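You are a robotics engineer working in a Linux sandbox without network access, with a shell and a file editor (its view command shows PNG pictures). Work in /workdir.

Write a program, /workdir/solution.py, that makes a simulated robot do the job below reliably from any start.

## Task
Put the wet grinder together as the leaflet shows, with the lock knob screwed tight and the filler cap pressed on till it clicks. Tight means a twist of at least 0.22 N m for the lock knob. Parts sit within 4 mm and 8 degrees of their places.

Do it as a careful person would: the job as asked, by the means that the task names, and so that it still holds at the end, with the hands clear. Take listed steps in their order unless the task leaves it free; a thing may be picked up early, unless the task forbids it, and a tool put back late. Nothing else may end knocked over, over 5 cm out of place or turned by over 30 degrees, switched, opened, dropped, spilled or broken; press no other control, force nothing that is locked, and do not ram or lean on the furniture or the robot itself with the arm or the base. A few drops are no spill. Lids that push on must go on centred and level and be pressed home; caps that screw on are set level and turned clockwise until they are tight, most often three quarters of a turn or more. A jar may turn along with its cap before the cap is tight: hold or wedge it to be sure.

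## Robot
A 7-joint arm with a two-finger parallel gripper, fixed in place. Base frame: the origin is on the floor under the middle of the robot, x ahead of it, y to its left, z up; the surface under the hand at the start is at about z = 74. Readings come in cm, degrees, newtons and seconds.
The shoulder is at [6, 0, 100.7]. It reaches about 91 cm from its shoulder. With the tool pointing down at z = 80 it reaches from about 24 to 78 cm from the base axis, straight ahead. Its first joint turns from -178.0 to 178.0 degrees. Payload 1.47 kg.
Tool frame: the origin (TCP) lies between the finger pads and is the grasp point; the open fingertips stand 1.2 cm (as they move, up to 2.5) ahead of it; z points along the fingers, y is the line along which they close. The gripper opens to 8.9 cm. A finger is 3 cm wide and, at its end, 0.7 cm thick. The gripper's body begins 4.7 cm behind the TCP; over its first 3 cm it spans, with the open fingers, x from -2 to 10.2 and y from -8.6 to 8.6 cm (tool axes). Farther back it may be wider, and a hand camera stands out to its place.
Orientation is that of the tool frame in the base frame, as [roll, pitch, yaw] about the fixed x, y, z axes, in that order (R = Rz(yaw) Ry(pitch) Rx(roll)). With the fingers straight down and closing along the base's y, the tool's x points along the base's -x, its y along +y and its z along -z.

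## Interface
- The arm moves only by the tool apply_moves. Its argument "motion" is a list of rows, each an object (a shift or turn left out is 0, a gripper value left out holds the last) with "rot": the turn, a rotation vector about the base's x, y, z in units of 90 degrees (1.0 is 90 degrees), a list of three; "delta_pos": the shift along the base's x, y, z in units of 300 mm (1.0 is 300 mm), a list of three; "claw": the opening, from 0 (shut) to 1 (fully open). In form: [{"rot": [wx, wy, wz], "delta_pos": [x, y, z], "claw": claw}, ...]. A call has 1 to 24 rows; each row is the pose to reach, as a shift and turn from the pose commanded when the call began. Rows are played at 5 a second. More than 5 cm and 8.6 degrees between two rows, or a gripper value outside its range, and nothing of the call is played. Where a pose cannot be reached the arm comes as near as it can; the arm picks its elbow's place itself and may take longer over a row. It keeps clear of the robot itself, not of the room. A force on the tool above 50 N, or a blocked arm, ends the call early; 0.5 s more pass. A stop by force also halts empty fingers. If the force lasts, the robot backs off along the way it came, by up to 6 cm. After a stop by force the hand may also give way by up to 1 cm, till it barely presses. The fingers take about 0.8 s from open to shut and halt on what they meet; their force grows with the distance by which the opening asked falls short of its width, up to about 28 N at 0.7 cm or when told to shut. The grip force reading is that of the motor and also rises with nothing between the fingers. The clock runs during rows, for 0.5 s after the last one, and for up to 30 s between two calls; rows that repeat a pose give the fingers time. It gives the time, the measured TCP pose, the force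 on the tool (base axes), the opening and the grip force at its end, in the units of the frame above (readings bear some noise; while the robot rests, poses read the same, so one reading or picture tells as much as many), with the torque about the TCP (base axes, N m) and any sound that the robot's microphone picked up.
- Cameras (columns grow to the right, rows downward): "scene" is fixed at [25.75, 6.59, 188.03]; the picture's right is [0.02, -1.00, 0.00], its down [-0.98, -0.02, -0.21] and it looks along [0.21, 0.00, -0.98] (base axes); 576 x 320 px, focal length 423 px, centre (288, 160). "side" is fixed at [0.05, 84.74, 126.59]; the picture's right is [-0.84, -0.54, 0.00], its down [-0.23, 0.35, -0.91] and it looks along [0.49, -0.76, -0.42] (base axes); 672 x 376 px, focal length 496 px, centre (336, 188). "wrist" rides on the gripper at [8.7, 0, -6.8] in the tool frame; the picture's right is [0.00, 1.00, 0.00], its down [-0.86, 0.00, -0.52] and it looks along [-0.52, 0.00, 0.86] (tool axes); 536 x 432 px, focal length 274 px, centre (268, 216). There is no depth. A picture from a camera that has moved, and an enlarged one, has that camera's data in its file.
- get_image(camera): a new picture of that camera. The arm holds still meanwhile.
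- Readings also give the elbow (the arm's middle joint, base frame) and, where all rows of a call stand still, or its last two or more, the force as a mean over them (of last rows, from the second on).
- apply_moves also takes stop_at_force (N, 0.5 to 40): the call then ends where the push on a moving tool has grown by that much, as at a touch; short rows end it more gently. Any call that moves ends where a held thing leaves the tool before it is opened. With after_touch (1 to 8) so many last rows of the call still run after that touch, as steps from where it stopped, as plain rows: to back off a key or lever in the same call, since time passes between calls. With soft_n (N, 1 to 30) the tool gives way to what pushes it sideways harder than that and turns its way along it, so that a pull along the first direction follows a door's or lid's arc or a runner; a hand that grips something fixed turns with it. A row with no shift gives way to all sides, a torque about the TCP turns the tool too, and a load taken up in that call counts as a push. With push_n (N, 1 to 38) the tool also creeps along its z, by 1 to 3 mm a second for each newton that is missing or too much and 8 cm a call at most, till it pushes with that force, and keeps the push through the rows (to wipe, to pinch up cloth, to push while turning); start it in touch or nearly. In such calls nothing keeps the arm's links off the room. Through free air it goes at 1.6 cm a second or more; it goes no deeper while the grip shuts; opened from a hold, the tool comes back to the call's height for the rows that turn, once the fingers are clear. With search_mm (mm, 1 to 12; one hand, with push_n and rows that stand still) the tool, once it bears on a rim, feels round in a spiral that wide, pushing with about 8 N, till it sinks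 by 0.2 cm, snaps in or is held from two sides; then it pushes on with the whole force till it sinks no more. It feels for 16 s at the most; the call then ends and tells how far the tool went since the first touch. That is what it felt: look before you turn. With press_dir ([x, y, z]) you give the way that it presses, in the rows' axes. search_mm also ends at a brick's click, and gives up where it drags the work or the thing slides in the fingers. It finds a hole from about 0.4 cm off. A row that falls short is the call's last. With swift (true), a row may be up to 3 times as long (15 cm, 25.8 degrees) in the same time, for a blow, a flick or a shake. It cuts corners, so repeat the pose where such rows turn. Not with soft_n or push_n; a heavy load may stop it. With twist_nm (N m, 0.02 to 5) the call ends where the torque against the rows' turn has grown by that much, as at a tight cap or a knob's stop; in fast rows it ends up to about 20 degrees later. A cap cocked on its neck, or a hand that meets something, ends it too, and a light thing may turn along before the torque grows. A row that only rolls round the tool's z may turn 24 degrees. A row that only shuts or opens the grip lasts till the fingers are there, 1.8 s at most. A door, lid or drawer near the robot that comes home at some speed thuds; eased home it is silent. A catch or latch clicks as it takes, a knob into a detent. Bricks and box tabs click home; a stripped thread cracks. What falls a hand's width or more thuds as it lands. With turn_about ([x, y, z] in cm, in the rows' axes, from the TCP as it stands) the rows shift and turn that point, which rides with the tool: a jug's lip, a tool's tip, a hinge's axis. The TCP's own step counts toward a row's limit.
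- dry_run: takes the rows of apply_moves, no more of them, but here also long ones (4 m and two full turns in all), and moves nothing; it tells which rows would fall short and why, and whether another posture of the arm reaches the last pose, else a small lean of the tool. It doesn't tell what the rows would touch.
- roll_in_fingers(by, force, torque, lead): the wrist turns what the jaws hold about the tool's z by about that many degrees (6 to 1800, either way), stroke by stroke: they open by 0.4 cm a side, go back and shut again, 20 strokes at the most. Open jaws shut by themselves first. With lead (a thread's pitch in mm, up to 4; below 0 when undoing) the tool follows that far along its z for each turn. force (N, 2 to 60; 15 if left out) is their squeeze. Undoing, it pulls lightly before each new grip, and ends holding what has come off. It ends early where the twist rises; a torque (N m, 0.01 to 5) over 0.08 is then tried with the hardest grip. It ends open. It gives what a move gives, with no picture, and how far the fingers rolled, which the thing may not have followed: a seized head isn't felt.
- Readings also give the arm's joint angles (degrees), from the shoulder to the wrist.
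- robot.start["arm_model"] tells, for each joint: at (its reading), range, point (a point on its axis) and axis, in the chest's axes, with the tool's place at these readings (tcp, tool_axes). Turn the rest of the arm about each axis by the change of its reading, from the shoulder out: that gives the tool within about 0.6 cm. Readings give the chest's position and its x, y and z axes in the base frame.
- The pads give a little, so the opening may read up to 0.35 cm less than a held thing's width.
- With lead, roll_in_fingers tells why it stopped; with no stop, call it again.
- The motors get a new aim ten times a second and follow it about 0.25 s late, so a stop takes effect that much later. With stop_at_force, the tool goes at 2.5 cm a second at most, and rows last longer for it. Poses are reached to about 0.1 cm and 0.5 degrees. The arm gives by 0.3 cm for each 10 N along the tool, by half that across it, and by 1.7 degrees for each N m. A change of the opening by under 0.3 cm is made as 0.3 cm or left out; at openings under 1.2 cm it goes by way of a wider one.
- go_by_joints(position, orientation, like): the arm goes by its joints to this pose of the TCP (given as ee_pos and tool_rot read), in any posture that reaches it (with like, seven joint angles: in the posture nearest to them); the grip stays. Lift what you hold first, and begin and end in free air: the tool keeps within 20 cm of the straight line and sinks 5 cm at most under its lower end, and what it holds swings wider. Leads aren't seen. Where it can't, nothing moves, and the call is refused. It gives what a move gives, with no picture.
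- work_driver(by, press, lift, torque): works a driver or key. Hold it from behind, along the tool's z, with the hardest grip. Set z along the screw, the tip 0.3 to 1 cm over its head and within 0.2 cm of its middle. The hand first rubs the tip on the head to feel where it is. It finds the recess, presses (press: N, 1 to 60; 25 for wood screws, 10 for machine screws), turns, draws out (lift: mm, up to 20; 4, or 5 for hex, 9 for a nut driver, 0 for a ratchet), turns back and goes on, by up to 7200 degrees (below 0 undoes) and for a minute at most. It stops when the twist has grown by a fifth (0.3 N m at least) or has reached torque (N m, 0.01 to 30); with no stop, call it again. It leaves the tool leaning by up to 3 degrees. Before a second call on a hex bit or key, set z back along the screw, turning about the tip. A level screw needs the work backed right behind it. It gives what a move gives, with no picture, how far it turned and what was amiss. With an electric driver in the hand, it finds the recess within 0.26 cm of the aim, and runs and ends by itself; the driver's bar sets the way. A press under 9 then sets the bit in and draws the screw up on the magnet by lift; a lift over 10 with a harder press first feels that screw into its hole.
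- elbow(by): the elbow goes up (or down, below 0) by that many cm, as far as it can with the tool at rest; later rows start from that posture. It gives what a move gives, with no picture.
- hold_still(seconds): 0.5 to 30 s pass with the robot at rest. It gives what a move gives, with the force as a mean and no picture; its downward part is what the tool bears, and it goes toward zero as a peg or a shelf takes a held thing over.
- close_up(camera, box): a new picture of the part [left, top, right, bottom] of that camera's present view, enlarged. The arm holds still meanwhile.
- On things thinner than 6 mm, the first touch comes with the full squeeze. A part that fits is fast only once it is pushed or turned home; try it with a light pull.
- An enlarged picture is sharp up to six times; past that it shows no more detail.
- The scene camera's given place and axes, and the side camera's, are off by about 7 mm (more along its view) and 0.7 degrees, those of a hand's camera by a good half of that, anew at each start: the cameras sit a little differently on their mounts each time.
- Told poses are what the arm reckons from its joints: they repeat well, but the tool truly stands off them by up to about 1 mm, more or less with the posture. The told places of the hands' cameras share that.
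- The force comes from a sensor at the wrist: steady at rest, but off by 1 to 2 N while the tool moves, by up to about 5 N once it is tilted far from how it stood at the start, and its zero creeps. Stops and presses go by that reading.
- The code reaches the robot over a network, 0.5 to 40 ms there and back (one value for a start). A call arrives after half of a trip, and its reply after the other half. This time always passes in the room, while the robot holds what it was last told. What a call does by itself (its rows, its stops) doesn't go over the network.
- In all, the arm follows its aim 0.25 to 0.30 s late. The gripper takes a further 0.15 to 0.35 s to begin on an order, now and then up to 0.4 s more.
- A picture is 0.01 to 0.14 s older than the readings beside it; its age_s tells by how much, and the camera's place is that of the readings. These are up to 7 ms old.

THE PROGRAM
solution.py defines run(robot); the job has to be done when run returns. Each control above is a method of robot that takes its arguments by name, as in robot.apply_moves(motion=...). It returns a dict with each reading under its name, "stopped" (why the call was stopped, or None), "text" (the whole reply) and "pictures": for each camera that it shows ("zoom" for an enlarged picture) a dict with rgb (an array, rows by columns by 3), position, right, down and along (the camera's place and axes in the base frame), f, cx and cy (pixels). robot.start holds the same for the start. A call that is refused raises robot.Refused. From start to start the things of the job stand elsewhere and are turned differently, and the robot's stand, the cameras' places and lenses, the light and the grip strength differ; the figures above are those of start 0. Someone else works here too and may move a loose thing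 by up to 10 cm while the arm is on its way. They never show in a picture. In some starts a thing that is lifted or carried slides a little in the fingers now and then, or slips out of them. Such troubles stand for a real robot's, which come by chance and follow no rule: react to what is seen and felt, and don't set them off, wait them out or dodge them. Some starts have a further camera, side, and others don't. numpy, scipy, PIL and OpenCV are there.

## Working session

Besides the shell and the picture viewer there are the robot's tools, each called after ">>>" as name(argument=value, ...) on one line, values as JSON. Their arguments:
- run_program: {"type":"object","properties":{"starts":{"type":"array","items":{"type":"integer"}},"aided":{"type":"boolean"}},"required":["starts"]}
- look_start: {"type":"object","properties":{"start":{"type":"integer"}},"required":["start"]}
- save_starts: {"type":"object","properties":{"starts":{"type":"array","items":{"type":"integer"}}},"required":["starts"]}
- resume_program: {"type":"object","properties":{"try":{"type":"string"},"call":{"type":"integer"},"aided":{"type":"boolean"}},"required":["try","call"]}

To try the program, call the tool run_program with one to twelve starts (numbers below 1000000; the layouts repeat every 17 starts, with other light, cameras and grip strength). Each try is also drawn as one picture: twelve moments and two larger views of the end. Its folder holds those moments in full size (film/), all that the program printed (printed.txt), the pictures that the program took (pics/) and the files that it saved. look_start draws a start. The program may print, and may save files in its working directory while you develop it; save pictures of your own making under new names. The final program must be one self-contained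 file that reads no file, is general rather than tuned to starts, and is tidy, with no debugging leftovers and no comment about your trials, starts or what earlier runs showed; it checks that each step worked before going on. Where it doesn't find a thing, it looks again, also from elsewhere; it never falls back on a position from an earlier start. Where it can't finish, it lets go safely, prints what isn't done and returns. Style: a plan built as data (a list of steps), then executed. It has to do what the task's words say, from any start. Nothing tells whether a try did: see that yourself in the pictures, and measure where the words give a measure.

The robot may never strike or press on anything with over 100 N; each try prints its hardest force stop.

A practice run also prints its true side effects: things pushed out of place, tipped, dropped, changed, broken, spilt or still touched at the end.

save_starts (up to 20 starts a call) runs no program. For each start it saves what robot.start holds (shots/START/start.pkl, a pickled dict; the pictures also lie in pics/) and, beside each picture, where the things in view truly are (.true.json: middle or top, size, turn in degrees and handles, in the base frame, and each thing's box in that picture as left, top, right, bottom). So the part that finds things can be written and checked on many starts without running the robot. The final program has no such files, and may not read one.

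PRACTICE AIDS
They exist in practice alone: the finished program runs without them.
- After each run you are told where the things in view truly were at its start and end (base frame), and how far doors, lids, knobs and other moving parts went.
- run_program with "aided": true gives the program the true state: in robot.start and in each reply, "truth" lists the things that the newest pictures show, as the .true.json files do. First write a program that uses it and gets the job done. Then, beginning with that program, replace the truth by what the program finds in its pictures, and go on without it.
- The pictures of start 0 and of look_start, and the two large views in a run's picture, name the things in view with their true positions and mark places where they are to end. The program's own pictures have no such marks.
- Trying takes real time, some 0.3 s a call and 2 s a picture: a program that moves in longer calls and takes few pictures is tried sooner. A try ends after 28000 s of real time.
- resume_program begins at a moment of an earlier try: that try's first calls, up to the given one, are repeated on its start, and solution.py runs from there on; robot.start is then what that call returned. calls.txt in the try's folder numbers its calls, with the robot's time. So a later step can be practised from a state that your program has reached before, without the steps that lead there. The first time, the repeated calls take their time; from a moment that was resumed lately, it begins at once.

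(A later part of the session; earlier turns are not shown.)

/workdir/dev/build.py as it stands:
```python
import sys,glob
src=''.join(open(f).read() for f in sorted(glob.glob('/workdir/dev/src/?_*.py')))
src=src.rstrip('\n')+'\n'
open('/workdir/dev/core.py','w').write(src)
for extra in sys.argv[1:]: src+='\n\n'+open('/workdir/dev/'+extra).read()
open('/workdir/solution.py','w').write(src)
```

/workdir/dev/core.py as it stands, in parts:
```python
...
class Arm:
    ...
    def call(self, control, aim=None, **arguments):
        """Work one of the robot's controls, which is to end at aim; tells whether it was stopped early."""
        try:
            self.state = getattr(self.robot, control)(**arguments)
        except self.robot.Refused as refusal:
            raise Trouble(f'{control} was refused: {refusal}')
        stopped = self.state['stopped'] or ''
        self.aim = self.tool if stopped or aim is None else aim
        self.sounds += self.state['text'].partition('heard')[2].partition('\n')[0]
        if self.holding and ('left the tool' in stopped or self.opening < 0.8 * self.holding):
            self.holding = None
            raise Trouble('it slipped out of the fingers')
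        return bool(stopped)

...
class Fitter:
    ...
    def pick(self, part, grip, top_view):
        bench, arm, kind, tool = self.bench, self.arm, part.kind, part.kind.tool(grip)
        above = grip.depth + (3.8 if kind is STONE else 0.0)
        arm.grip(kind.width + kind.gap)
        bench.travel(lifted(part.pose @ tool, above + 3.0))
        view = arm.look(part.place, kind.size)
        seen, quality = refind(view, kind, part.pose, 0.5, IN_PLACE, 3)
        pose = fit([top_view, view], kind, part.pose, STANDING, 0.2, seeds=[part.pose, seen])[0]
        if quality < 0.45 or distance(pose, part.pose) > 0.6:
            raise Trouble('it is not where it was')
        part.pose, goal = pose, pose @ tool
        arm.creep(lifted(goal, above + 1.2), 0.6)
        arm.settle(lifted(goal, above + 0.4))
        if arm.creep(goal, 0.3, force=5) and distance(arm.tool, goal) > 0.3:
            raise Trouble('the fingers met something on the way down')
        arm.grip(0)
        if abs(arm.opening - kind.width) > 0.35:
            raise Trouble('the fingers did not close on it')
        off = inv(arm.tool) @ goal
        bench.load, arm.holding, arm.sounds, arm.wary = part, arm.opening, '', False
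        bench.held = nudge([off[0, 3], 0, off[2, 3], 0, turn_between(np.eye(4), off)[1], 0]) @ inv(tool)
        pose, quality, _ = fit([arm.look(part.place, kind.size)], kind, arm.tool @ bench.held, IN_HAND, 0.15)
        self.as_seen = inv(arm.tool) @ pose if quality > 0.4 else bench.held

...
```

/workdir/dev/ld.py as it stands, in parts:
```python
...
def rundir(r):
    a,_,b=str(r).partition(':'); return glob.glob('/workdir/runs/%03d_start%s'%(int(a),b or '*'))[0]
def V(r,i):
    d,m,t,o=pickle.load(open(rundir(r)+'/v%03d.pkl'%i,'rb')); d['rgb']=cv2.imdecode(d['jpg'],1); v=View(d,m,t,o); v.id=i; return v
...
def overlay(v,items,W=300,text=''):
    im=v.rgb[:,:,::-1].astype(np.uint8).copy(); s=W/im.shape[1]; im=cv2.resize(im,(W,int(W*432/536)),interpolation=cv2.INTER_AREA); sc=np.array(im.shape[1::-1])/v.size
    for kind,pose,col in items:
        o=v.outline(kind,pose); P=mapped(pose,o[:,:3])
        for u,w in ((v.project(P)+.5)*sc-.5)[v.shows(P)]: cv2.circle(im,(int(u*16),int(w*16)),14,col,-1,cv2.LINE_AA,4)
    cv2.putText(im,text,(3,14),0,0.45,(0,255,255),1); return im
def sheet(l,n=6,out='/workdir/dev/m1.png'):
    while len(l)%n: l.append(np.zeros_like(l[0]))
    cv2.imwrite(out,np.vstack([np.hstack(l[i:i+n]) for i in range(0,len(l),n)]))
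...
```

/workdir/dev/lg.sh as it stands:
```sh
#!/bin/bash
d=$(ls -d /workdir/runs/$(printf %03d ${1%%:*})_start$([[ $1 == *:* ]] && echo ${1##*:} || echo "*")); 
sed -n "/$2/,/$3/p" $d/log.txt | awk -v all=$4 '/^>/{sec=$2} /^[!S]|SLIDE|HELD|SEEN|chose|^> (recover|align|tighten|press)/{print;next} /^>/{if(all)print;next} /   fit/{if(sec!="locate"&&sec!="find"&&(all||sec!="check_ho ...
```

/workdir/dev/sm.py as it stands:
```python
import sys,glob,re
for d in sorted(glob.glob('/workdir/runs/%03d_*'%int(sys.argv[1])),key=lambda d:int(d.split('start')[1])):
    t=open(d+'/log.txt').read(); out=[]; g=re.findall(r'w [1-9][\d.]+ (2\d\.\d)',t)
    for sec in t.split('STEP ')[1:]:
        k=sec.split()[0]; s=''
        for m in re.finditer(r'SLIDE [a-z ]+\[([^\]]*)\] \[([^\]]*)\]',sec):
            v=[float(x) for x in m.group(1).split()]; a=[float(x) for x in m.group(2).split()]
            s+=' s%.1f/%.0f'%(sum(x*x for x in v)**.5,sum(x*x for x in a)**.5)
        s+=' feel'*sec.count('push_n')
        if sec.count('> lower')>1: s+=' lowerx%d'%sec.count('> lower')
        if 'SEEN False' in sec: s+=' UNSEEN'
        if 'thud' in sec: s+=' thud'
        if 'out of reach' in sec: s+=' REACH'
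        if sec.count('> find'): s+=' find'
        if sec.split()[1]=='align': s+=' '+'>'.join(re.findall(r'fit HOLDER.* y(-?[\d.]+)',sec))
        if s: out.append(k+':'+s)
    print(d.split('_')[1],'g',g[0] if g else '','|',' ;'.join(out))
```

```bash
cd /workdir/runs; for d in 04[4-9]_* 05[0-3]_*; do [ -s $d/printed.txt ] && echo "$d: $(cat $d/printed.txt | sed -e 's/place //' -e 's/it slipped out of the fingers/SLIP/' -e 's/it is not where it was/MOVED/' -e 's/Not done.*//' | uniq -c | tr -s ' ' | tr '\n' ';' | cut -c1-230)"; done; ls -d 04[4-9]_* 05[0-3]_* | wc -l
```

```text
044_start3:  1 first stone: it does not sit in its place;
044_start4:  1 Giving up: not found: lid. ;
044_start5:  1 drive ring: SLIP; 1 drum: SLIP; 5 align roller holder: it does not stay in line; 1 Giving up: could not align the roller holder. ;
044_start6:  1 second wiper: SLIP; 3 second wiper: there is no room to grip it; 1 second wiper: not found: second wiper; 1 Giving up: could not the second wiper. ;
044_start7:  5 align roller holder: it does not stay in line; 1 Giving up: could not align the roller holder. ;
044_start8:  5 first stone: there is no room to grip it; 1 Giving up: could not the first stone. ;
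045_start7:  1 ^^^^^^^^^^^^; 1 File "solution.py", line 1316, in run; 1 fitter.carry_out(undone[0]); 1 ~~~~~~~~~~~~~~~~^^^^^^^^^^^; 1 File "solution.py", line 1378, in carry_out; 1 return _carry(self,step); 1 File "solution.py", line 1298, in
046_start7:  5 first stone: there is no room to grip it; 1 Giving up: could not the first stone. ;
047_start7:  1 first stone: SLIP; 1 Giving up: stop. ;
048_start21:  5 lock knob: there is no room to grip it; 1 Giving up: could not the lock knob. ;
048_start25:  1 lid: the fingers did not close on it;
048_start26:  1 drum: the fingers caught on something;
048_start28:  1 Giving up: not found: second stone. ;
048_start29:  1 first stone: it does not sit in its place;
048_start30:  1 drum: SLIP;
048_start31:  1 second stone: SLIP; 1 lock knob: it does not sit in its place; 4 lock knob: not found: lock knob; 1 Giving up: could not the lock knob. ;
048_start33:  1 first stone: it does not sit in its place;
048_start36:  5 lid: the arm fell short of its aim or touched something; 1 Giving up: could not the lid. ;
049_start28:  1 drive ring: MOVED;
049_start31:  1 second wiper: the arm fell short of its aim or touched something;
049_start40:  1 first stone: it does not go on; 1 first stone: MOVED; 1 second stone: MOVED; 4 second stone: not found: second stone; 1 Giving up: could not the second stone. ;
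049_start41:  1 pressure plate: SLIP;
050_start40:  1 lid: SLIP;
050_start54:  1 drum: SLIP; 1 drum: the arm was stopped: stopped in row 6: the force on the tool passed its limit at 50 N (the readings are from after the stop); the commanded pose is now the measured one; 3 drum: not found: drum; 1 Giving up:
050_start56:  1 Giving up: there is no clear way for the hand. ; 1 The hand could not be drawn back: there is no clear way for the hand;
050_start57:  1 drive ring: SLIP; 1 drum: MOVED;
050_start63:  1 drum: SLIP;
050_start64:  5 second stone: there is no place to look from; 1 Giving up: could not the second stone. ;
051_start54:  1 survey bench: not found: drum, lid; 1 drum: SLIP; 5 nylon washer: there is no room to grip it; 1 Giving up: could not the nylon washer. ;
051_start66:  1 drive ring: SLIP;
051_start70:  1 drum: SLIP; 1 lid: MOVED;
051_start72:  1 second stone: SLIP;
052_start54:  1 drum: SLIP; 1 pressure plate: SLIP;
052_start76:  1 lock knob: MOVED;
052_start79:  1 roller holder: SLIP;
052_start81:  1 drive ring: SLIP; 1 drum: MOVED; 1 nylon washer: SLIP; 2 pressure plate: SLIP;
052_start84:  1 pressure plate: the fingers did not close on it;
053_start85:  1 drive ring: SLIP; 1 lock knob: the fingers did not close on it;
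053_start86:  1 pressure plate: MOVED;
053_start88:  1 pressure plate: the fingers did not close on it;
053_start90:  1 lock knob: MOVED;
053_start92:  1 second stone: SLIP;
81
```

```bash
cd /workdir/dev; for r in 51:54 51:70 52:54 53:85; do echo "== $r"; ./lg.sh $r "STEP 1 " "STEP 2" | grep -v "fit\|chose\|HELD\|STEP" | cut -c1-175; done
```

```text
== 51:54
 276.1 2 [2.56,60.35,80.45] [179.4,-27.1,96.5] F [0.7,0.8,0.2] M [-0.13,0.1,0.11] w 2.67 20.9
 SLIDE drum [ 0.03 -0. 0.14] [-0.21 0.78 -0.11]
 298.5 24 {sf: 18} [20.66,44.56,101.27] [169.7,-25.6,72.6] F [0.0,0.6,-10.8] M [-0.14,0.27,0.01] w 2.6 20.9 stopped in row 7: FORCE
 299.9 24 {sf: 8.0} [20.66,44.54,101.29] [169.8,-25.8,72.6] F [-0.1,0.3,-9.1] M [-0.14,0.25,0.02] w 2.6 21.3 stopped in row 4: FORCE
 SLIDE drum [-1.17 -0.01 2.08] [ 0.01 -0.01 0.01]
 317.1 2 {'push_n': 10,} [20.49,44.34,101.33] [169.4,-27.4,69.7] F [2.6,-0.1,-2.4] M [-0.13,-0.03,-0.05] w 2.64 21.0 the tool went since the first touch: [-0.18,-0.26,0.03]
 318.7 24 {sf: 8.0} [20.5,44.29,101.34] [169.5,-27.5,69.7] F [2.6,0.7,-6.5] M [-0.05,0.08,-0.01] w 2.64 21.0 stopped in row 5: FORCE
 SLIDE drum [-0.55 -0.02 1.23] [0.04 0. 0.02]
 323.9 2 {'push_n': 10,} [20.33,44.1,101.8] [169.7,-27.7,69.9] F [-0.1,0.4,-0.3] M [-0.06,-0.02,-0.01] w 0.0 17.2 the tool went since the first touch: [-0.16,-0.2,0.48] stoppe
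! lower it slipped out of the fingers lk 0.71
! transfer it slipped out of the fingers lk 0.71
> recover
 SEEN True lk 0.68
== 51:70
 198.8 2 [49.95,-11.81,80.48] [-179.8,-27.2,-12.0] F [-0.2,1.2,0.2] M [-0.13,-0.02,-0.06] w 2.77 21.6
 SLIDE drum [-0.86 0.03 1.37] [0.02 0.02 0.01]
 223.6 24 {sf: 18} [32.76,-29.79,99.44] [-180.0,-27.6,-46.4] F [3.7,-0.5,-10.1] M [0.02,-0.04,0.05] w 0.76 21.6 stopped in row 14: FORCE
! straighten it slipped out of the fingers lk 0.79
! transfer it slipped out of the fingers lk 0.79
> recover
 SEEN True lk 0.80
== 52:54
 173.5 2 [2.57,60.33,80.42] [-179.9,-26.9,96.0] F [-0.7,-1.3,0.7] M [-0.14,0.03,0.03] w 2.67 20.9
 SLIDE drum [-0.46 0.02 0.93] [-0.01 -0.02 -0.01]
 199.8 24 {sf: 18} [21.73,44.42,98.97] [-179.9,-27.4,68.4] F [1.3,5.2,-11.1] M [-0.11,0.05,-0.01] w 0.78 20.9 stopped in row 14: FORCE
! straighten it slipped out of the fingers lk 0.81
! transfer it slipped out of the fingers lk 0.81
> recover
 SEEN True lk 0.70
== 53:85
 217.8 2 [39.09,36.8,80.51] [179.8,-26.8,48.2] F [-0.1,0.5,0.4] M [-0.2,-0.11,-0.03] w 2.72 21.3
 SLIDE drum [0.05 0.02 0.15] [-0.11 0.59 -0.05]
 246.8 24 {sf: 18} [43.23,9.89,91.31] [179.7,-26.5,15.8] F [-0.7,1.6,-9.0] M [-0.02,0.1,-0.03] w 2.59 20.7 stopped in row 24: FORCE
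 248.2 13 {sf: 8.0} [43.21,9.9,91.32] [179.7,-26.3,15.3] F [0.7,2.0,-8.1] M [0.02,0.05,-0.03] w 2.59 20.6 stopped in row 4: FORCE
 SLIDE drum [-0.93 -0.02 1.71] [-0.01 0.01 -0. ]
 SEEN True lk 0.64
```

```bash
cd /workdir/dev; python build.py dbg.py; cp -r src src_055
```

```text
(no output)
```

>>> run_program(starts=[97,98,99,100,101,102,103,104,105,106,107,108])

```text
start 97: the program ran to its end; ended at 858 s after 488 calls; force stops 0; side effects: none; picture: runs/055_start97/film.png
truly, at the start (base frame, cm): wet grinder middle [51.3, 10.8, 85.6], turned -86.0 degrees; drive ring middle [59.9, -9.1, 75.0], turned -88.0 degrees; grinder drum middle [40.2, 39.6, 79.4], turned -87.0 degrees; nylon washer middle [60.2, -20.6, 75.4], turned -88.0 degrees; roller holder middle [50.9, -10.9, 77.3], turned -88.0 degrees; roller stone middle [35.9, -10.2, 78.2], turned -88.0 degrees; batter wiper middle [42.9, -10.3, 77.7], turned -178.0 degrees; roller stone middle [36.1, -19.5, 78.2], turned -88.0 degrees; batter wiper middle [43.1, -18.3, 77.7], turned -178.0 degrees; pressure plate middle [51.7, -20.1, 75.2], turned -88.0 degrees; steel spring middle [59.5, -15.5, 75.3], turned -88.0 degrees; drum lid middle [64.4, 40.3, 77.9], turned -87.0 degrees; lock knob middle [67.4, -9.4, 75.5], turned -88.0 degrees; filler cap middle [67.3, -19.0, 75.1], turned -88.0 degrees
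truly, at the end (base frame, cm): wet grinder middle [51.2, 10.8, 85.6], turned -86.0 degrees; grinder drum middle [46.4, 10.4, 88.1], turned -129.0 degrees; roller holder middle [46.3, 10.4, 89.4], turned -87.0 degrees; roller stone middle [46.8, 5.3, 88.3], turned -84.0 degrees; batter wiper middle [52.3, 10.7, 88.1], turned -87.0 degrees; roller stone middle [45.9, 15.6, 88.3], turned 96.0 degrees; batter wiper middle [40.4, 10.1, 88.1], turned 93.0 degrees; pressure plate middle [46.3, 10.5, 93.2], turned -54.0 degrees; drum lid middle [46.4, 10.5, 96.6], turned -108.0 degrees; lock knob middle [46.3, 10.5, 97.0], turned -52.0 degrees; filler cap middle [46.4, 10.5, 100.1], turned 90.0 degrees

start 98: the program ran to its end; ended at 896 s after 525 calls; force stops 0; side effects: none; picture: runs/055_start98/film.png
truly, at the start (base frame, cm): wet grinder middle [60.4, 2.2, 85.6], turned -87.0 degrees; drive ring middle [68.5, -19.1, 75.0], turned -92.0 degrees; grinder drum middle [49.9, 28.8, 79.4], turned -83.0 degrees; nylon washer middle [68.1, -30.6, 75.4], turned -92.0 degrees; roller holder middle [59.5, -20.2, 77.3], turned -92.0 degrees; roller stone middle [44.5, -18.5, 78.2], turned -92.0 degrees; batter wiper middle [51.5, -19.1, 77.7], turned 178.0 degrees; roller stone middle [44.1, -27.8, 78.2], turned -92.0 degrees; batter wiper middle [51.2, -27.1, 77.7], turned 178.0 degrees; pressure plate middle [59.6, -29.5, 75.2], turned -92.0 degrees; steel spring middle [67.8, -25.4, 75.3], turned -92.0 degrees; drum lid middle [74.6, 28.2, 77.9], turned -92.0 degrees; lock knob middle [76.0, -19.9, 75.5], turned -92.0 degrees; filler cap middle [75.3, -29.4, 75.1], turned -92.0 degrees; teal tray middle [59.3, -24.2, 76.7], turned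 -92.0 degrees
truly, at the end (base frame, cm): wet grinder middle [60.4, 2.2, 85.6], turned -87.0 degrees; grinder drum middle [55.5, 2.0, 88.1], turned -107.0 degrees; roller holder middle [55.5, 2.0, 89.4], turned -88.0 degrees; roller stone middle [55.2, 7.1, 88.3], turned 95.0 degrees; batter wiper middle [61.5, 2.2, 88.1], turned -88.0 degrees; roller stone middle [55.8, -3.1, 88.3], turned -85.0 degrees; batter wiper middle [49.5, 1.8, 88.1], turned 92.0 degrees; pressure plate middle [55.4, 2.0, 93.2], turned -69.0 degrees; drum lid middle [55.5, 2.0, 96.6], turned -113.0 degrees; filler cap middle [55.5, 2.0, 100.1], turned 12.0 degrees

start 99: the program ran to its end; ended at 862 s after 490 calls; force stops 0; side effects: none; picture: runs/055_start99/film.png
truly, at the start (base frame, cm): wet grinder middle [29.4, 45.5, 85.6], turned -43.0 degrees; drive ring middle [51.2, 37.9, 75.0], turned -44.0 degrees; grinder drum middle [6.1, 57.0, 79.4], turned -41.0 degrees; nylon washer middle [59.5, 30.0, 75.4], turned -44.0 degrees; roller holder middle [46.1, 30.4, 77.3], turned -44.0 degrees; roller stone middle [34.9, 20.3, 78.2], turned -44.0 degrees; batter wiper middle [40.0, 25.2, 77.7], turned -134.0 degrees; roller stone middle [41.6, 13.9, 78.2], turned -44.0 degrees; batter wiper middle [45.7, 19.6, 77.7], turned -134.0 degrees; pressure plate middle [53.0, 24.4, 75.2], turned -44.0 degrees; steel spring middle [55.4, 33.2, 75.3], turned -44.0 degrees; drum lid middle [21.4, 78.1, 77.9], turned -45.0 degrees; lock knob middle [56.7, 43.0, 75.5], turned -44.0 degrees; filler cap middle [63.4, 36.2, 75.1], turned -44.0 degrees
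truly, at the end (base frame, cm): wet grinder middle [29.4, 45.5, 85.6], turned -43.0 degrees; grinder drum middle [26.0, 41.9, 88.1], turned -79.0 degrees; roller holder middle [26.0, 41.9, 89.4], turned -43.0 degrees; roller stone middle [29.8, 38.5, 88.3], turned -40.0 degrees; batter wiper middle [30.1, 46.2, 88.1], turned -43.0 degrees; roller stone middle [22.1, 45.3, 88.3], turned 140.0 degrees; batter wiper middle [21.9, 37.5, 88.1], turned 137.0 degrees; pressure plate middle [26.0, 41.8, 93.2], turned -7.0 degrees; steel spring middle [25.9, 41.8, 94.9], turned -17.0 degrees; drum lid middle [26.0, 41.9, 96.6], turned -58.0 degrees; lock knob middle [26.0, 41.8, 97.0], turned -66.0 degrees; filler cap middle [26.0, 41.9, 100.1], turned 130.0 degrees

start 100: the program ran to its end; ended at 854 s after 487 calls; force stops 0; side effects: none; picture: runs/055_start100/film.png
truly, at the start (base frame, cm): wet grinder middle [50.0, 8.4, 85.6], turned -92.0 degrees; drive ring middle [59.5, -13.8, 75.0], turned -89.0 degrees; grinder drum middle [39.5, 33.7, 79.4], turned -92.0 degrees; nylon washer middle [59.7, -25.3, 75.4], turned -89.0 degrees; roller holder middle [50.5, -15.4, 77.3], turned -89.0 degrees; roller stone middle [35.5, -14.5, 78.2], turned -89.0 degrees; batter wiper middle [42.5, -14.8, 77.7], turned -179.0 degrees; roller stone middle [35.7, -23.8, 78.2], turned -89.0 degrees; batter wiper middle [42.6, -22.8, 77.7], turned -179.0 degrees; pressure plate middle [51.2, -24.6, 75.2], turned -89.0 degrees; steel spring middle [59.1, -20.1, 75.3], turned -89.0 degrees; drum lid middle [65.9, 35.1, 77.9], turned -76.0 degrees; lock knob middle [67.0, -14.2, 75.5], turned -89.0 degrees; filler cap middle [66.9, -23.7, 75.1],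 turned -89.0 degrees; teal tray middle [50.6, -19.4, 76.7], turned -89.0 degrees
truly, at the end (base frame, cm): wet grinder middle [50.0, 8.4, 85.6], turned -92.0 degrees; drive ring middle [45.2, 8.5, 82.1], turned 6.0 degrees; grinder drum middle [45.2, 8.5, 88.1], turned -134.0 degrees; roller holder middle [45.1, 8.5, 89.4], turned -91.0 degrees; roller stone middle [45.2, 3.4, 88.3], turned -89.0 degrees; batter wiper middle [51.1, 8.5, 88.1], turned -91.0 degrees; roller stone middle [45.0, 13.6, 88.3], turned 92.0 degrees; batter wiper middle [39.1, 8.6, 88.1], turned 89.0 degrees; pressure plate middle [45.0, 8.5, 93.2], turned -61.0 degrees; steel spring middle [45.1, 8.5, 94.9], turned -62.0 degrees; drum lid middle [45.2, 8.6, 96.6], turned -95.0 degrees; lock knob middle [45.1, 8.5, 97.0], turned -112.0 degrees; filler cap middle [45.2, 8.6, 100.1], turned -78.0 degrees

start 101: the program ran to its end; ended at 1207 s after 447 calls; force stops 0; side effects: none; picture: runs/055_start101/film.png
truly, at the start (base frame, cm): wet grinder middle [42.3, 36.4, 85.6], turned -48.0 degrees; drive ring middle [61.5, 28.3, 75.0], turned -45.0 degrees; grinder drum middle [17.4, 45.6, 79.4], turned -44.0 degrees; nylon washer middle [69.7, 20.2, 75.4], turned -45.0 degrees; roller holder middle [56.2, 20.9, 77.3], turned -45.0 degrees; roller stone middle [44.8, 11.0, 78.2], turned -45.0 degrees; batter wiper middle [50.0, 15.8, 77.7], turned -135.0 degrees; roller stone middle [51.4, 4.5, 78.2], turned -45.0 degrees; batter wiper middle [55.7, 10.1, 77.7], turned -135.0 degrees; pressure plate middle [63.1, 14.7, 75.2], turned -45.0 degrees; steel spring middle [65.6, 23.5, 75.3], turned -45.0 degrees; drum lid middle [33.1, 69.0, 77.9],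 turned -23.0 degrees; lock knob middle [67.2, 33.2, 75.5], turned -45.0 degrees; filler cap middle [73.7, 26.3, 75.1], turned -45.0 degrees; teal tray middle [59.0, 18.0, 76.7], turned -45.0 degrees
truly, at the end (base frame, cm): wet grinder middle [42.3, 36.4, 85.6], turned -48.0 degrees; grinder drum middle [38.7, 33.1, 88.1], turned -60.0 degrees; roller holder middle [38.6, 33.1, 89.4], turned -46.0 degrees; roller stone middle [42.3, 29.5, 88.3], turned -45.0 degrees; batter wiper middle [46.2, 19.6, 81.6], turned -136.0 degrees; roller stone middle [35.1, 36.7, 88.3], turned 135.0 degrees; batter wiper middle [55.7, 10.1, 77.7], turned -135.0 degrees; pressure plate middle [63.1, 14.7, 75.2], turned -45.0 degrees; steel spring middle [65.6, 23.5, 75.3], turned -45.0 degrees; drum lid middle [33.1, 69.0, 77.9], turned -23.0 degrees; lock knob middle [67.2, 33.2, 75.5], turned -45.0 degrees; filler cap middle [73.7, 26.3, 75.1], turned -45.0 degrees
place drum: it slipped out of the fingers
place second stone: it slipped out of the fingers
place first wiper: the arm fell short of its aim or touched something
place first wiper: not found: first wiper
place first wiper: not found: first wiper
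place first wiper: not found: first wiper
place first wiper: not found: first wiper
Giving up: could not place the first wiper.  Not done: place first wiper, place second wiper, place pressure plate, place spring, place lock knob, tighten lock knob, place lid, place filler cap, press filler cap

start 102: the program ran to its end; ended at 856 s after 494 calls; force stops 0; side effects: none; picture: runs/055_start102/film.png
truly, at the start (base frame, cm): wet grinder middle [49.3, 10.5, 85.6], turned -87.0 degrees; drive ring middle [60.3, -9.5, 75.0], turned -91.0 degrees; grinder drum middle [39.8, 37.6, 79.4], turned -88.0 degrees; nylon washer middle [60.2, -21.0, 75.4], turned -91.0 degrees; roller holder middle [51.3, -10.9, 77.3], turned -91.0 degrees; roller stone middle [36.3, -9.6, 78.2], turned -91.0 degrees; batter wiper middle [43.3, -10.0, 77.7], turned 179.0 degrees; roller stone middle [36.2, -18.9, 78.2], turned -91.0 degrees; batter wiper middle [43.2, -18.0, 77.7], turned 179.0 degrees; pressure plate middle [51.7, -20.1, 75.2], turned -91.0 degrees; steel spring middle [59.8, -15.8, 75.3], turned -91.0 degrees; drum lid middle [63.5, 37.2, 77.9], turned -94.0 degrees; lock knob middle [67.8, -10.1, 75.5], turned -91.0 degrees; filler cap middle [67.4, -19.6, 75.1], turned -91.0 degrees
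truly, at the end (base frame, cm): wet grinder middle [49.3, 10.5, 85.6], turned -87.0 degrees; grinder drum middle [44.3, 10.3, 88.1], turned -130.0 degrees; roller holder middle [44.3, 10.3, 89.4], turned -87.0 degrees; roller stone middle [44.7, 5.2, 88.3], turned -84.0 degrees; batter wiper middle [50.3, 10.6, 88.1], turned -87.0 degrees; roller stone middle [44.0, 15.4, 88.3], turned 95.0 degrees; batter wiper middle [38.4, 10.0, 88.1], turned 93.0 degrees; pressure plate middle [44.3, 10.2, 93.2], turned -55.0 degrees; drum lid middle [44.3, 10.2, 96.6], turned -109.0 degrees; filler cap middle [44.3, 10.2, 100.1], turned -75.0 degrees

start 103: the program ran to its end; ended at 923 s after 511 calls; force stops 0; side effects: none; picture: runs/055_start103/film.png
truly, at the start (base frame, cm): wet grinder middle [45.0, 17.9, 85.6], turned -85.0 degrees; drive ring middle [55.1, -4.4, 75.0], turned -88.0 degrees; grinder drum middle [34.5, 42.5, 79.4], turned -90.0 degrees; nylon washer middle [55.5, -15.9, 75.4], turned -88.0 degrees; roller holder middle [46.2, -6.2, 77.3], turned -88.0 degrees; roller stone middle [31.1, -5.5, 78.2], turned -88.0 degrees; batter wiper middle [38.1, -5.7, 77.7], turned -178.0 degrees; roller stone middle [31.4, -14.8, 78.2], turned -88.0 degrees; batter wiper middle [38.4, -13.7, 77.7], turned -178.0 degrees; pressure plate middle [47.0, -15.4, 75.2], turned -88.0 degrees; steel spring middle [54.8, -10.7, 75.3], turned -88.0 degrees; drum lid middle [59.9, 45.4, 77.9], turned -85.0 degrees; lock knob middle [62.6, -4.6, 75.5], turned -88.0 degrees; filler cap middle [62.6, -14.1, 75.1], turned -88.0 degrees; teal tray middle [46.3, -10.2, 76.7], turned -88.0 degrees
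truly, at the end (base frame, cm): wet grinder middle [45.0, 17.9, 85.6], turned -85.0 degrees; drive ring middle [40.1, 17.5, 82.1], turned 0.0 degrees; grinder drum middle [40.1, 17.5, 88.1], turned -116.0 degrees; roller holder middle [40.1, 17.5, 89.4], turned -86.0 degrees; roller stone middle [40.6, 12.4, 88.3], turned -83.0 degrees; batter wiper middle [46.1, 18.0, 88.1], turned -86.0 degrees; roller stone middle [39.6, 22.5, 88.3], turned 97.0 degrees; batter wiper middle [34.1, 17.0, 88.1], turned 94.0 degrees; pressure plate middle [40.0, 17.4, 93.2], turned -43.0 degrees; drum lid middle [40.1, 17.4, 96.6], turned -99.0 degrees; lock knob middle [40.1, 17.5, 97.0], turned -113.0 degrees; filler cap middle [40.1, 17.4, 100.1], turned -102.0 degrees
place second stone: it slipped out of the fingers

start 104: the program ran to its end; ended at 922 s after 521 calls; force stops 0; side effects: none; picture: runs/055_start104/film.png
truly, at the start (base frame, cm): wet grinder middle [36.6, -33.9, 85.6], turned -137.0 degrees; drive ring middle [31.8, -58.0, 75.0], turned -135.0 degrees; grinder drum middle [50.9, -12.0, 79.4], turned -135.0 degrees; nylon washer middle [23.7, -66.1, 75.4], turned -135.0 degrees; roller holder middle [24.4, -52.7, 77.3], turned -135.0 degrees; roller stone middle [14.6, -41.3, 78.2], turned -135.0 degrees; batter wiper middle [19.3, -46.5, 77.7], turned 135.0 degrees; roller stone middle [8.0, -47.9, 78.2], turned -135.0 degrees; batter wiper middle [13.6, -52.1, 77.7], turned 135.0 degrees; pressure plate middle [18.2, -59.5, 75.2], turned -135.0 degrees; steel spring middle [27.0, -62.1, 75.3], turned -135.0 degrees; drum lid middle [71.0, -28.5, 77.9], turned -138.0 degrees; lock knob middle [36.8, -63.6, 75.5], turned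 -135.0 degrees; filler cap middle [29.8, -70.1, 75.1], turned -135.0 degrees; teal tray middle [21.6, -55.5, 76.7], turned -135.0 degrees
truly, at the end (base frame, cm): wet grinder middle [36.6, -33.9, 85.6], turned -137.0 degrees; grinder drum middle [33.2, -30.3, 88.1], turned -156.0 degrees; roller holder middle [33.3, -30.3, 89.4], turned -139.0 degrees; roller stone middle [36.9, -26.8, 88.3], turned 46.0 degrees; batter wiper middle [37.3, -34.8, 88.1], turned -139.0 degrees; roller stone middle [29.5, -33.8, 88.3], turned -135.0 degrees; batter wiper middle [29.3, -25.8, 88.1], turned 41.0 degrees; pressure plate middle [33.2, -30.3, 93.2], turned -108.0 degrees; drum lid middle [33.2, -30.3, 96.6], turned -161.0 degrees; filler cap middle [33.2, -30.3, 100.1], turned -98.0 degrees
place drum: it slipped out of the fingers

start 105: the program ran to its end; ended at 872 s after 496 calls; force stops 0; side effects: none; picture: runs/055_start105/film.png
truly, at the start (base frame, cm): wet grinder middle [25.7, 48.7, 85.6], turned -46.0 degrees; drive ring middle [47.4, 42.4, 75.0], turned -45.0 degrees; grinder drum middle [2.5, 61.4, 79.4], turned -41.0 degrees; nylon washer middle [55.5, 34.3, 75.4], turned -45.0 degrees; roller holder middle [42.1, 35.0, 77.3], turned -45.0 degrees; roller stone middle [30.7, 25.2, 78.2], turned -45.0 degrees; batter wiper middle [35.9, 29.9, 77.7], turned -135.0 degrees; roller stone middle [37.2, 18.6, 78.2], turned -45.0 degrees; batter wiper middle [41.5, 24.2, 77.7], turned -135.0 degrees; pressure plate middle [48.9, 28.8, 75.2], turned -45.0 degrees; steel spring middle [51.5, 37.6, 75.3], turned -45.0 degrees; drum lid middle [18.7, 80.3, 77.9], turned -42.0 degrees; lock knob middle [53.0, 47.4, 75.5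], turned -45.0 degrees; filler cap middle [59.5, 40.4, 75.1], turned -45.0 degrees; teal tray middle [44.9, 32.2, 76.7], turned -45.0 degrees
truly, at the end (base frame, cm): wet grinder middle [25.7, 48.7, 85.6], turned -46.0 degrees; grinder drum middle [22.2, 45.2, 88.1], turned -77.0 degrees; nylon washer middle [22.2, 45.3, 91.3], turned -16.0 degrees; roller holder middle [22.2, 45.3, 89.4], turned -47.0 degrees; roller stone middle [25.8, 41.7, 88.3], turned -44.0 degrees; batter wiper middle [26.5, 49.4, 88.1], turned -47.0 degrees; roller stone middle [18.6, 48.9, 88.3], turned 137.0 degrees; batter wiper middle [17.8, 41.2, 88.1], turned 133.0 degrees; pressure plate middle [22.2, 45.3, 93.2], turned -18.0 degrees; steel spring middle [22.1, 45.3, 94.9], turned -23.0 degrees; drum lid middle [22.1, 45.3, 96.6], turned -57.0 degrees; lock knob middle [22.1, 45.3, 97.0], turned 168.0 degrees; filler cap middle [22.1, 45.4, 100.1], turned 17.0 degrees

start 106: the program ran to its end; ended at 943 s after 540 calls; force stops 0; side effects: none; picture: runs/055_start106/film.png
truly, at the start (base frame, cm): wet grinder middle [39.0, 39.6, 85.6], turned -48.0 degrees; drive ring middle [62.1, 34.4, 75.0], turned -44.0 degrees; grinder drum middle [16.6, 53.5, 79.4], turned -46.0 degrees; roller holder middle [56.9, 26.9, 77.3], turned -44.0 degrees; roller stone middle [45.7, 16.9, 78.2], turned -44.0 degrees; batter wiper middle [50.8, 21.6, 77.7], turned -134.0 degrees; roller stone middle [52.4, 10.4, 78.2], turned -44.0 degrees; batter wiper middle [56.6, 16.1, 77.7], turned -134.0 degrees; pressure plate middle [63.9, 20.8, 75.2], turned -44.0 degrees; steel spring middle [66.3, 29.6, 75.3], turned -44.0 degrees; drum lid middle [35.9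, 72.4, 77.9], turned -49.0 degrees; lock knob middle [67.7, 39.4, 75.5], turned -44.0 degrees; filler cap middle [74.3, 32.6, 75.1], turned -44.0 degrees
truly, at the end (base frame, cm): wet grinder middle [39.0, 39.6, 85.6], turned -48.0 degrees; grinder drum middle [35.3, 36.4, 88.1], turned -71.0 degrees; roller holder middle [35.3, 36.4, 89.4], turned -48.0 degrees; roller stone middle [38.8, 32.7, 88.3], turned -46.0 degrees; batter wiper middle [39.7, 40.4, 88.1], turned -48.0 degrees; roller stone middle [31.8, 40.0, 88.3], turned 134.0 degrees; batter wiper middle [30.8, 32.4, 88.1], turned 132.0 degrees; pressure plate middle [35.2, 36.3, 93.2], turned -16.0 degrees; drum lid middle [35.2, 36.3, 96.6], turned -61.0 degrees; filler cap middle [35.2, 36.3, 100.1], turned -94.0 degrees
place spring: it is not where it was

start 107: the program ran to its end; ended at 841 s after 487 calls; force stops 0; side effects: none; picture: runs/055_start107/film.png
truly, at the start (base frame, cm): wet grinder middle [36.3, 34.4, 85.6], turned -45.0 degrees; drive ring middle [62.5, 28.1, 75.0], turned -45.0 degrees; grinder drum middle [15.6, 47.4, 79.4], turned -45.0 degrees; nylon washer middle [70.6, 20.0, 75.4], turned -45.0 degrees; roller holder middle [57.1, 20.7, 77.3], turned -45.0 degrees; roller stone middle [45.7, 11.0, 78.2], turned -45.0 degrees; batter wiper middle [50.9, 15.7, 77.7], turned -135.0 degrees; roller stone middle [52.2, 4.4, 78.2], turned -45.0 degrees; batter wiper middle [56.5, 10.0, 77.7], turned -135.0 degrees; pressure plate middle [64.0, 14.6, 75.2], turned -45.0 degrees; steel spring middle [66.5, 23.3, 75.3], turned -45.0 degrees; drum lid middle [31.1, 67.8, 77.9], turned -56.0 degrees; lock knob middle [68.2, 33.1, 75.5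], turned -45.0 degrees; filler cap middle [74.6, 26.1, 75.1], turned -45.0 degrees
truly, at the end (base frame, cm): wet grinder middle [36.3, 34.4, 85.6], turned -45.0 degrees; grinder drum middle [32.9, 30.9, 88.1], turned -71.0 degrees; nylon washer middle [32.8, 30.9, 91.3], turned 28.0 degrees; roller holder middle [32.9, 30.9, 89.4], turned -46.0 degrees; roller stone middle [36.6, 27.4, 88.3], turned -42.0 degrees; batter wiper middle [37.1, 35.1, 88.1], turned -46.0 degrees; roller stone middle [29.1, 34.5, 88.3], turned 137.0 degrees; batter wiper middle [28.6, 26.7, 88.1], turned 134.0 degrees; pressure plate middle [32.8, 30.8, 93.2], turned -10.0 degrees; steel spring middle [32.8, 30.9, 94.9], turned -20.0 degrees; drum lid middle [32.8, 31.0, 96.6], turned -75.0 degrees; filler cap middle [32.8, 31.0, 100.1], turned -72.0 degrees

start 108: the program ran to its end; ended at 891 s after 505 calls; force stops 0; side effects: none; picture: runs/055_start108/film.png
truly, at the start (base frame, cm): wet grinder middle [37.0, 33.5, 85.6], turned -40.0 degrees; drive ring middle [62.4, 27.0, 75.0], turned -45.0 degrees; grinder drum middle [13.5, 49.5, 79.4], turned -49.0 degrees; nylon washer middle [70.6, 19.0, 75.4], turned -45.0 degrees; roller holder middle [57.2, 19.6, 77.3], turned -45.0 degrees; roller stone middle [45.9, 9.7, 78.2], turned -45.0 degrees; batter wiper middle [51.0, 14.4, 77.7], turned -135.0 degrees; roller stone middle [52.5, 3.1, 78.2], turned -45.0 degrees; batter wiper middle [56.7, 8.8, 77.7], turned -135.0 degrees; pressure plate middle [64.1, 13.5, 75.2], turned -45.0 degrees; steel spring middle [66.6, 22.3, 75.3], turned -45.0 degrees; drum lid middle [32.6, 69.3, 77.9], turned -43.0 degrees; lock knob middle [68.0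, 32.0, 75.5], turned -45.0 degrees; filler cap middle [74.6, 25.1, 75.1], turned -45.0 degrees
truly, at the end (base frame, cm): wet grinder middle [37.0, 33.5, 85.6], turned -40.0 degrees; grinder drum middle [33.9, 29.7, 88.1], turned -100.0 degrees; roller holder middle [33.8, 29.7, 89.4], turned -41.0 degrees; roller stone middle [29.8, 32.9, 88.3], turned 144.0 degrees; batter wiper middle [37.7, 34.3, 88.1], turned -41.0 degrees; roller stone middle [37.8, 26.5, 88.3], turned -38.0 degrees; batter wiper middle [30.0, 25.1, 88.1], turned 139.0 degrees; pressure plate middle [33.8, 29.7, 93.2], turned -16.0 degrees; drum lid middle [33.9, 29.7, 96.6], turned -64.0 degrees; filler cap middle [33.9, 29.7, 100.1], turned -4.0 degrees
place first stone: it slipped out of the fingers
```

```bash
cd /workdir/dev; python sm.py 55; ./lg.sh 55:101 "STEP 7" "> find" 1 | grep -v "^ fit WIPER.*q0.[0-4]" | cut -c1-175 | head -60; grep -c . /workdir/runs/055_start101/log.txt
```

```text
start97 g 27.4 | 1: s0.5/0 s0.8/0 ;4: -173.6
start98 g 27.5 | 0: lowerx2 ;4: -174.5 ;10: s0.1/0
start99 g 28.0 | 1: s0.8/0 ;4: -129.8
start100 g 26.4 | 1: s0.5/0 s0.1/1 ;4: -178.0
start101 g 25.8 | 0: lowerx2 ;1: s0.5/0 thud ;4: -135.2 ;7: find
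start102 g 27.2 | 4: -173.9 ;7: s0.1/0
start103 g 24.9 | 4: -172.8 ;6: s0.2/0
start104 g 20.5 | 0: lowerx2 ;1: s1.5/0 ;4: 136.4
start105 g 22.0 | 1: s0.2/1 s0.4/0 ;4: -132.8
start106 g 27.6 | 0: lowerx2 ;4: -135.1
start107 g 27.6 | 1: s2.6/0 ;4: -131.6
start108 g 27.6 | 1: s0.5/0 ;4: -126.4 ;5: s0.6/5 ;6: s0.5/4
STEP 7 place first wiper robot
> transfer first wiper first wiper
> locate first wiper
 535.7 4 [35.1,36.49,101.55] [179.9,-0.2,-45.0] F [0.1,-0.1,0.1] M [0.01,0.02,-0.01] w 8.19 0.0 
 540.9 23 [44.37,12.5,101.57] [-179.9,-17.8,52.3] F [0.2,0.2,0.2] M [-0.04,0.04,0.0] w 8.19 0.1 
 542.7 6 [44.36,12.42,91.08] [-179.9,-17.8,52.3] F [0.1,0.1,0.1] M [-0.02,0.03,-0.01] w 8.19 0.1 
> choose first wiper first wiper
 chose 2.17 0.0 Grip(depth=2.3,pitch=0,offset=-0.6,heading=180,roll=0.0) -180.0
> pick first wiper
 545.1 2 [44.36,12.42,91.1] [-179.9,-17.8,52.3] F [0.1,0.0,0.2] M [-0.01,0.02,-0.01] w 2.55 0.0
 550.3 23 [48.64,17.03,86.48] [-179.7,0.0,-45.3] F [0.1,0.2,0.2] M [-0.04,0.02,-0.01] w 2.55 0.0 
 fit WIPER [79] [48.29 17.43 80.98] y-45.1 t0.0 d [-0.01 0.04 -0.03] q0.91
 fit WIPER [78,79] [48.29 17.44 80.97] y-44.9 t0.0 d [-0.01 -0.01 -0.04] q0.89
 551.8 4 [48.65,17.06,84.62] [-179.7,0.0,-45.3] F [-0.3,-0.1,-0.4] M [0.02,-0.03,0.0] w 2.55 0.2 
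 552.8 2 [48.65,17.06,84.27] [-179.7,0.0,-45.3] F [-0.3,0.2,0.2] M [-0.03,-0.04,-0.01] w 2.55 0.0 
 553.7 2 [48.78,17.01,83.86] [-179.7,0.0,-45.3] F [0.0,0.1,0.2] M [-0.02,0.01,0.0] w 2.55 0.1 
 556.3 10 {sf: 5} [48.75,16.99,81.15] [-179.7,0.0,-45.3] F [-0.1,0.1,0.2] M [-0.03,0.0,0.0] w 2.55 0.1 
 557.9 2 [48.75,16.99,81.16] [-179.7,0.0,-44.8] F [-0.1,0.1,0.4] M [0.0,-0.04,0.01] w 1.5 25.8
 fit WIPER [80] [48.37 17.42 81.02] y-45.3 t0.7 d [ 0.08 -0.02 0.04] q0.72
 HELD first wiper pick [-0.64 0. 0.19] seen-held (([ 0.07,-0.04,-0.04]),([-0.53, 0.71, 0.52]))
> lift first wiper
 560.1 8 [48.73,17.01,83.66] [-179.7,0.0,-44.8] F [-0.1,0.2,-0.4] M [-0.02,-0.01,-0.01] w 1.5 25.5 
> sight roller holder
 562.7 10 [48.77,16.98,103.15] [-179.7,0.0,-44.8] F [0.0,0.0,0.0] M [0.01,0.0,0.0] w 1.5 26.2 
 566.9 18 [33.38,27.74,103.13] [-180.0,0.2,44.7] F [0.0,0.1,-0.4] M [-0.02,0.01,0.0] w 1.47 25.9 
 568.2 4 [33.39,27.73,101.81] [-180.0,0.2,44.7] F [-0.2,0.0,-0.1] M [0.0,-0.01,-0.01] w 1.47 25.7 
 fit HOLDER [81] [38.63 33.03 92.38] y-135.8 t0.0 d [0.01 0.01 0. ] q0.91
 569.8 4 [33.36,27.73,106.96] [-180.0,0.2,44.7] F [-0.4,0.2,-0.2] M [-0.03,-0.05,-0.01] w 1.47 25.6 
 571.7 7 [41.68,35.95,107.01] [-180.0,0.5,44.2] F [-0.4,-0.5,2.6] M [-0.14,0.11,0.01] w 1.47 25.8 
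 573.5 6 [42.07,36.37,98.09] [-179.8,-0.9,44.1] F [10.4,11.0,-2.0] M [0.13,-0.2,-0.01] w 1.5 26.3 
 575.1 5 [41.65,35.95,107.01] [-179.8,0.0,44.1] F [-0.3,0.2,-0.2] M [-0.03,-0.04,-0.01] w 1.5 25.5 
! transfer the arm fell short of its aim or touched something lk 0.42
> recover
 584.6 18 {sf: 12} [48.81,17.01,100.08] [-180.0,0.2,-44.9] F [-0.1,0.0,0.1] M [0.0,0.0,0.0] w 1.47 25.5 
 592.2 14 {sf: 12} [48.78,17.02,83.61] [-180.0,0.2,-44.8] F [-0.2,-0.1,-0.3] M [0.01,-0.03,-0.01] w 1.47 25.6 
 594.6 11 {sf: 4} [48.85,17.04,81.86] [-180.0,0.2,-44.8] F [-0.3,-0.2,0.5] M [0.02,-0.02,-0.01] w 1.47 25.9 stopped in row 9: FORCE
> release first wiper
 596.0 2 [48.77,16.99,81.86] [-180.0,0.2,-44.8] F [-0.5,0.2,0.2] M [-0.03,-0.07,0.0] w 2.59 0.0
 598.0 7 {sf: 8} [48.81,17.01,84.87] [-180.0,0.2,-44.8] F [0.0,0.1,-0.2] M [-0.02,0.01,-0.01] w 2.59 0.1 
> transfer first wiper first wiper
> locate first wiper
 601.8 5 {sf: 12} [48.74,16.98,92.39] [-180.0,0.2,-44.8] F [0.2,0.0,0.3] M [0.0,0.03,0.0] w 2.59 0.1 
 606.1 18 {sf: 12} [42.39,15.03,92.4] [180.0,-18.0,22.3] F [0.1,-0.2,0.0] M [0.03,0.02,0.01] w 2.59 0.0 
 607.5 4 {sf: 12} [42.36,15.04,91.06] [180.0,-18.0,22.2] F [-0.3,0.0,0.0] M [-0.01,-0.03,-0.01] w 2.59 0.0 
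> find
1285
```

```bash
cd /workdir/dev; python - <<'EOF'
from ld import *
l=[overlay(V('55:101',i),[],420,str(i)) for i in (80,81,82,83)]
for n in ('10','11'):
    im=cv2.imread(glob.glob(rundir('55:101')+'/film/%s_*.png'%n)[0]); l.append(cv2.resize(im,l[0].shape[1::-1]))
sheet(l,3)
EOF
```

```text
(no output)
```

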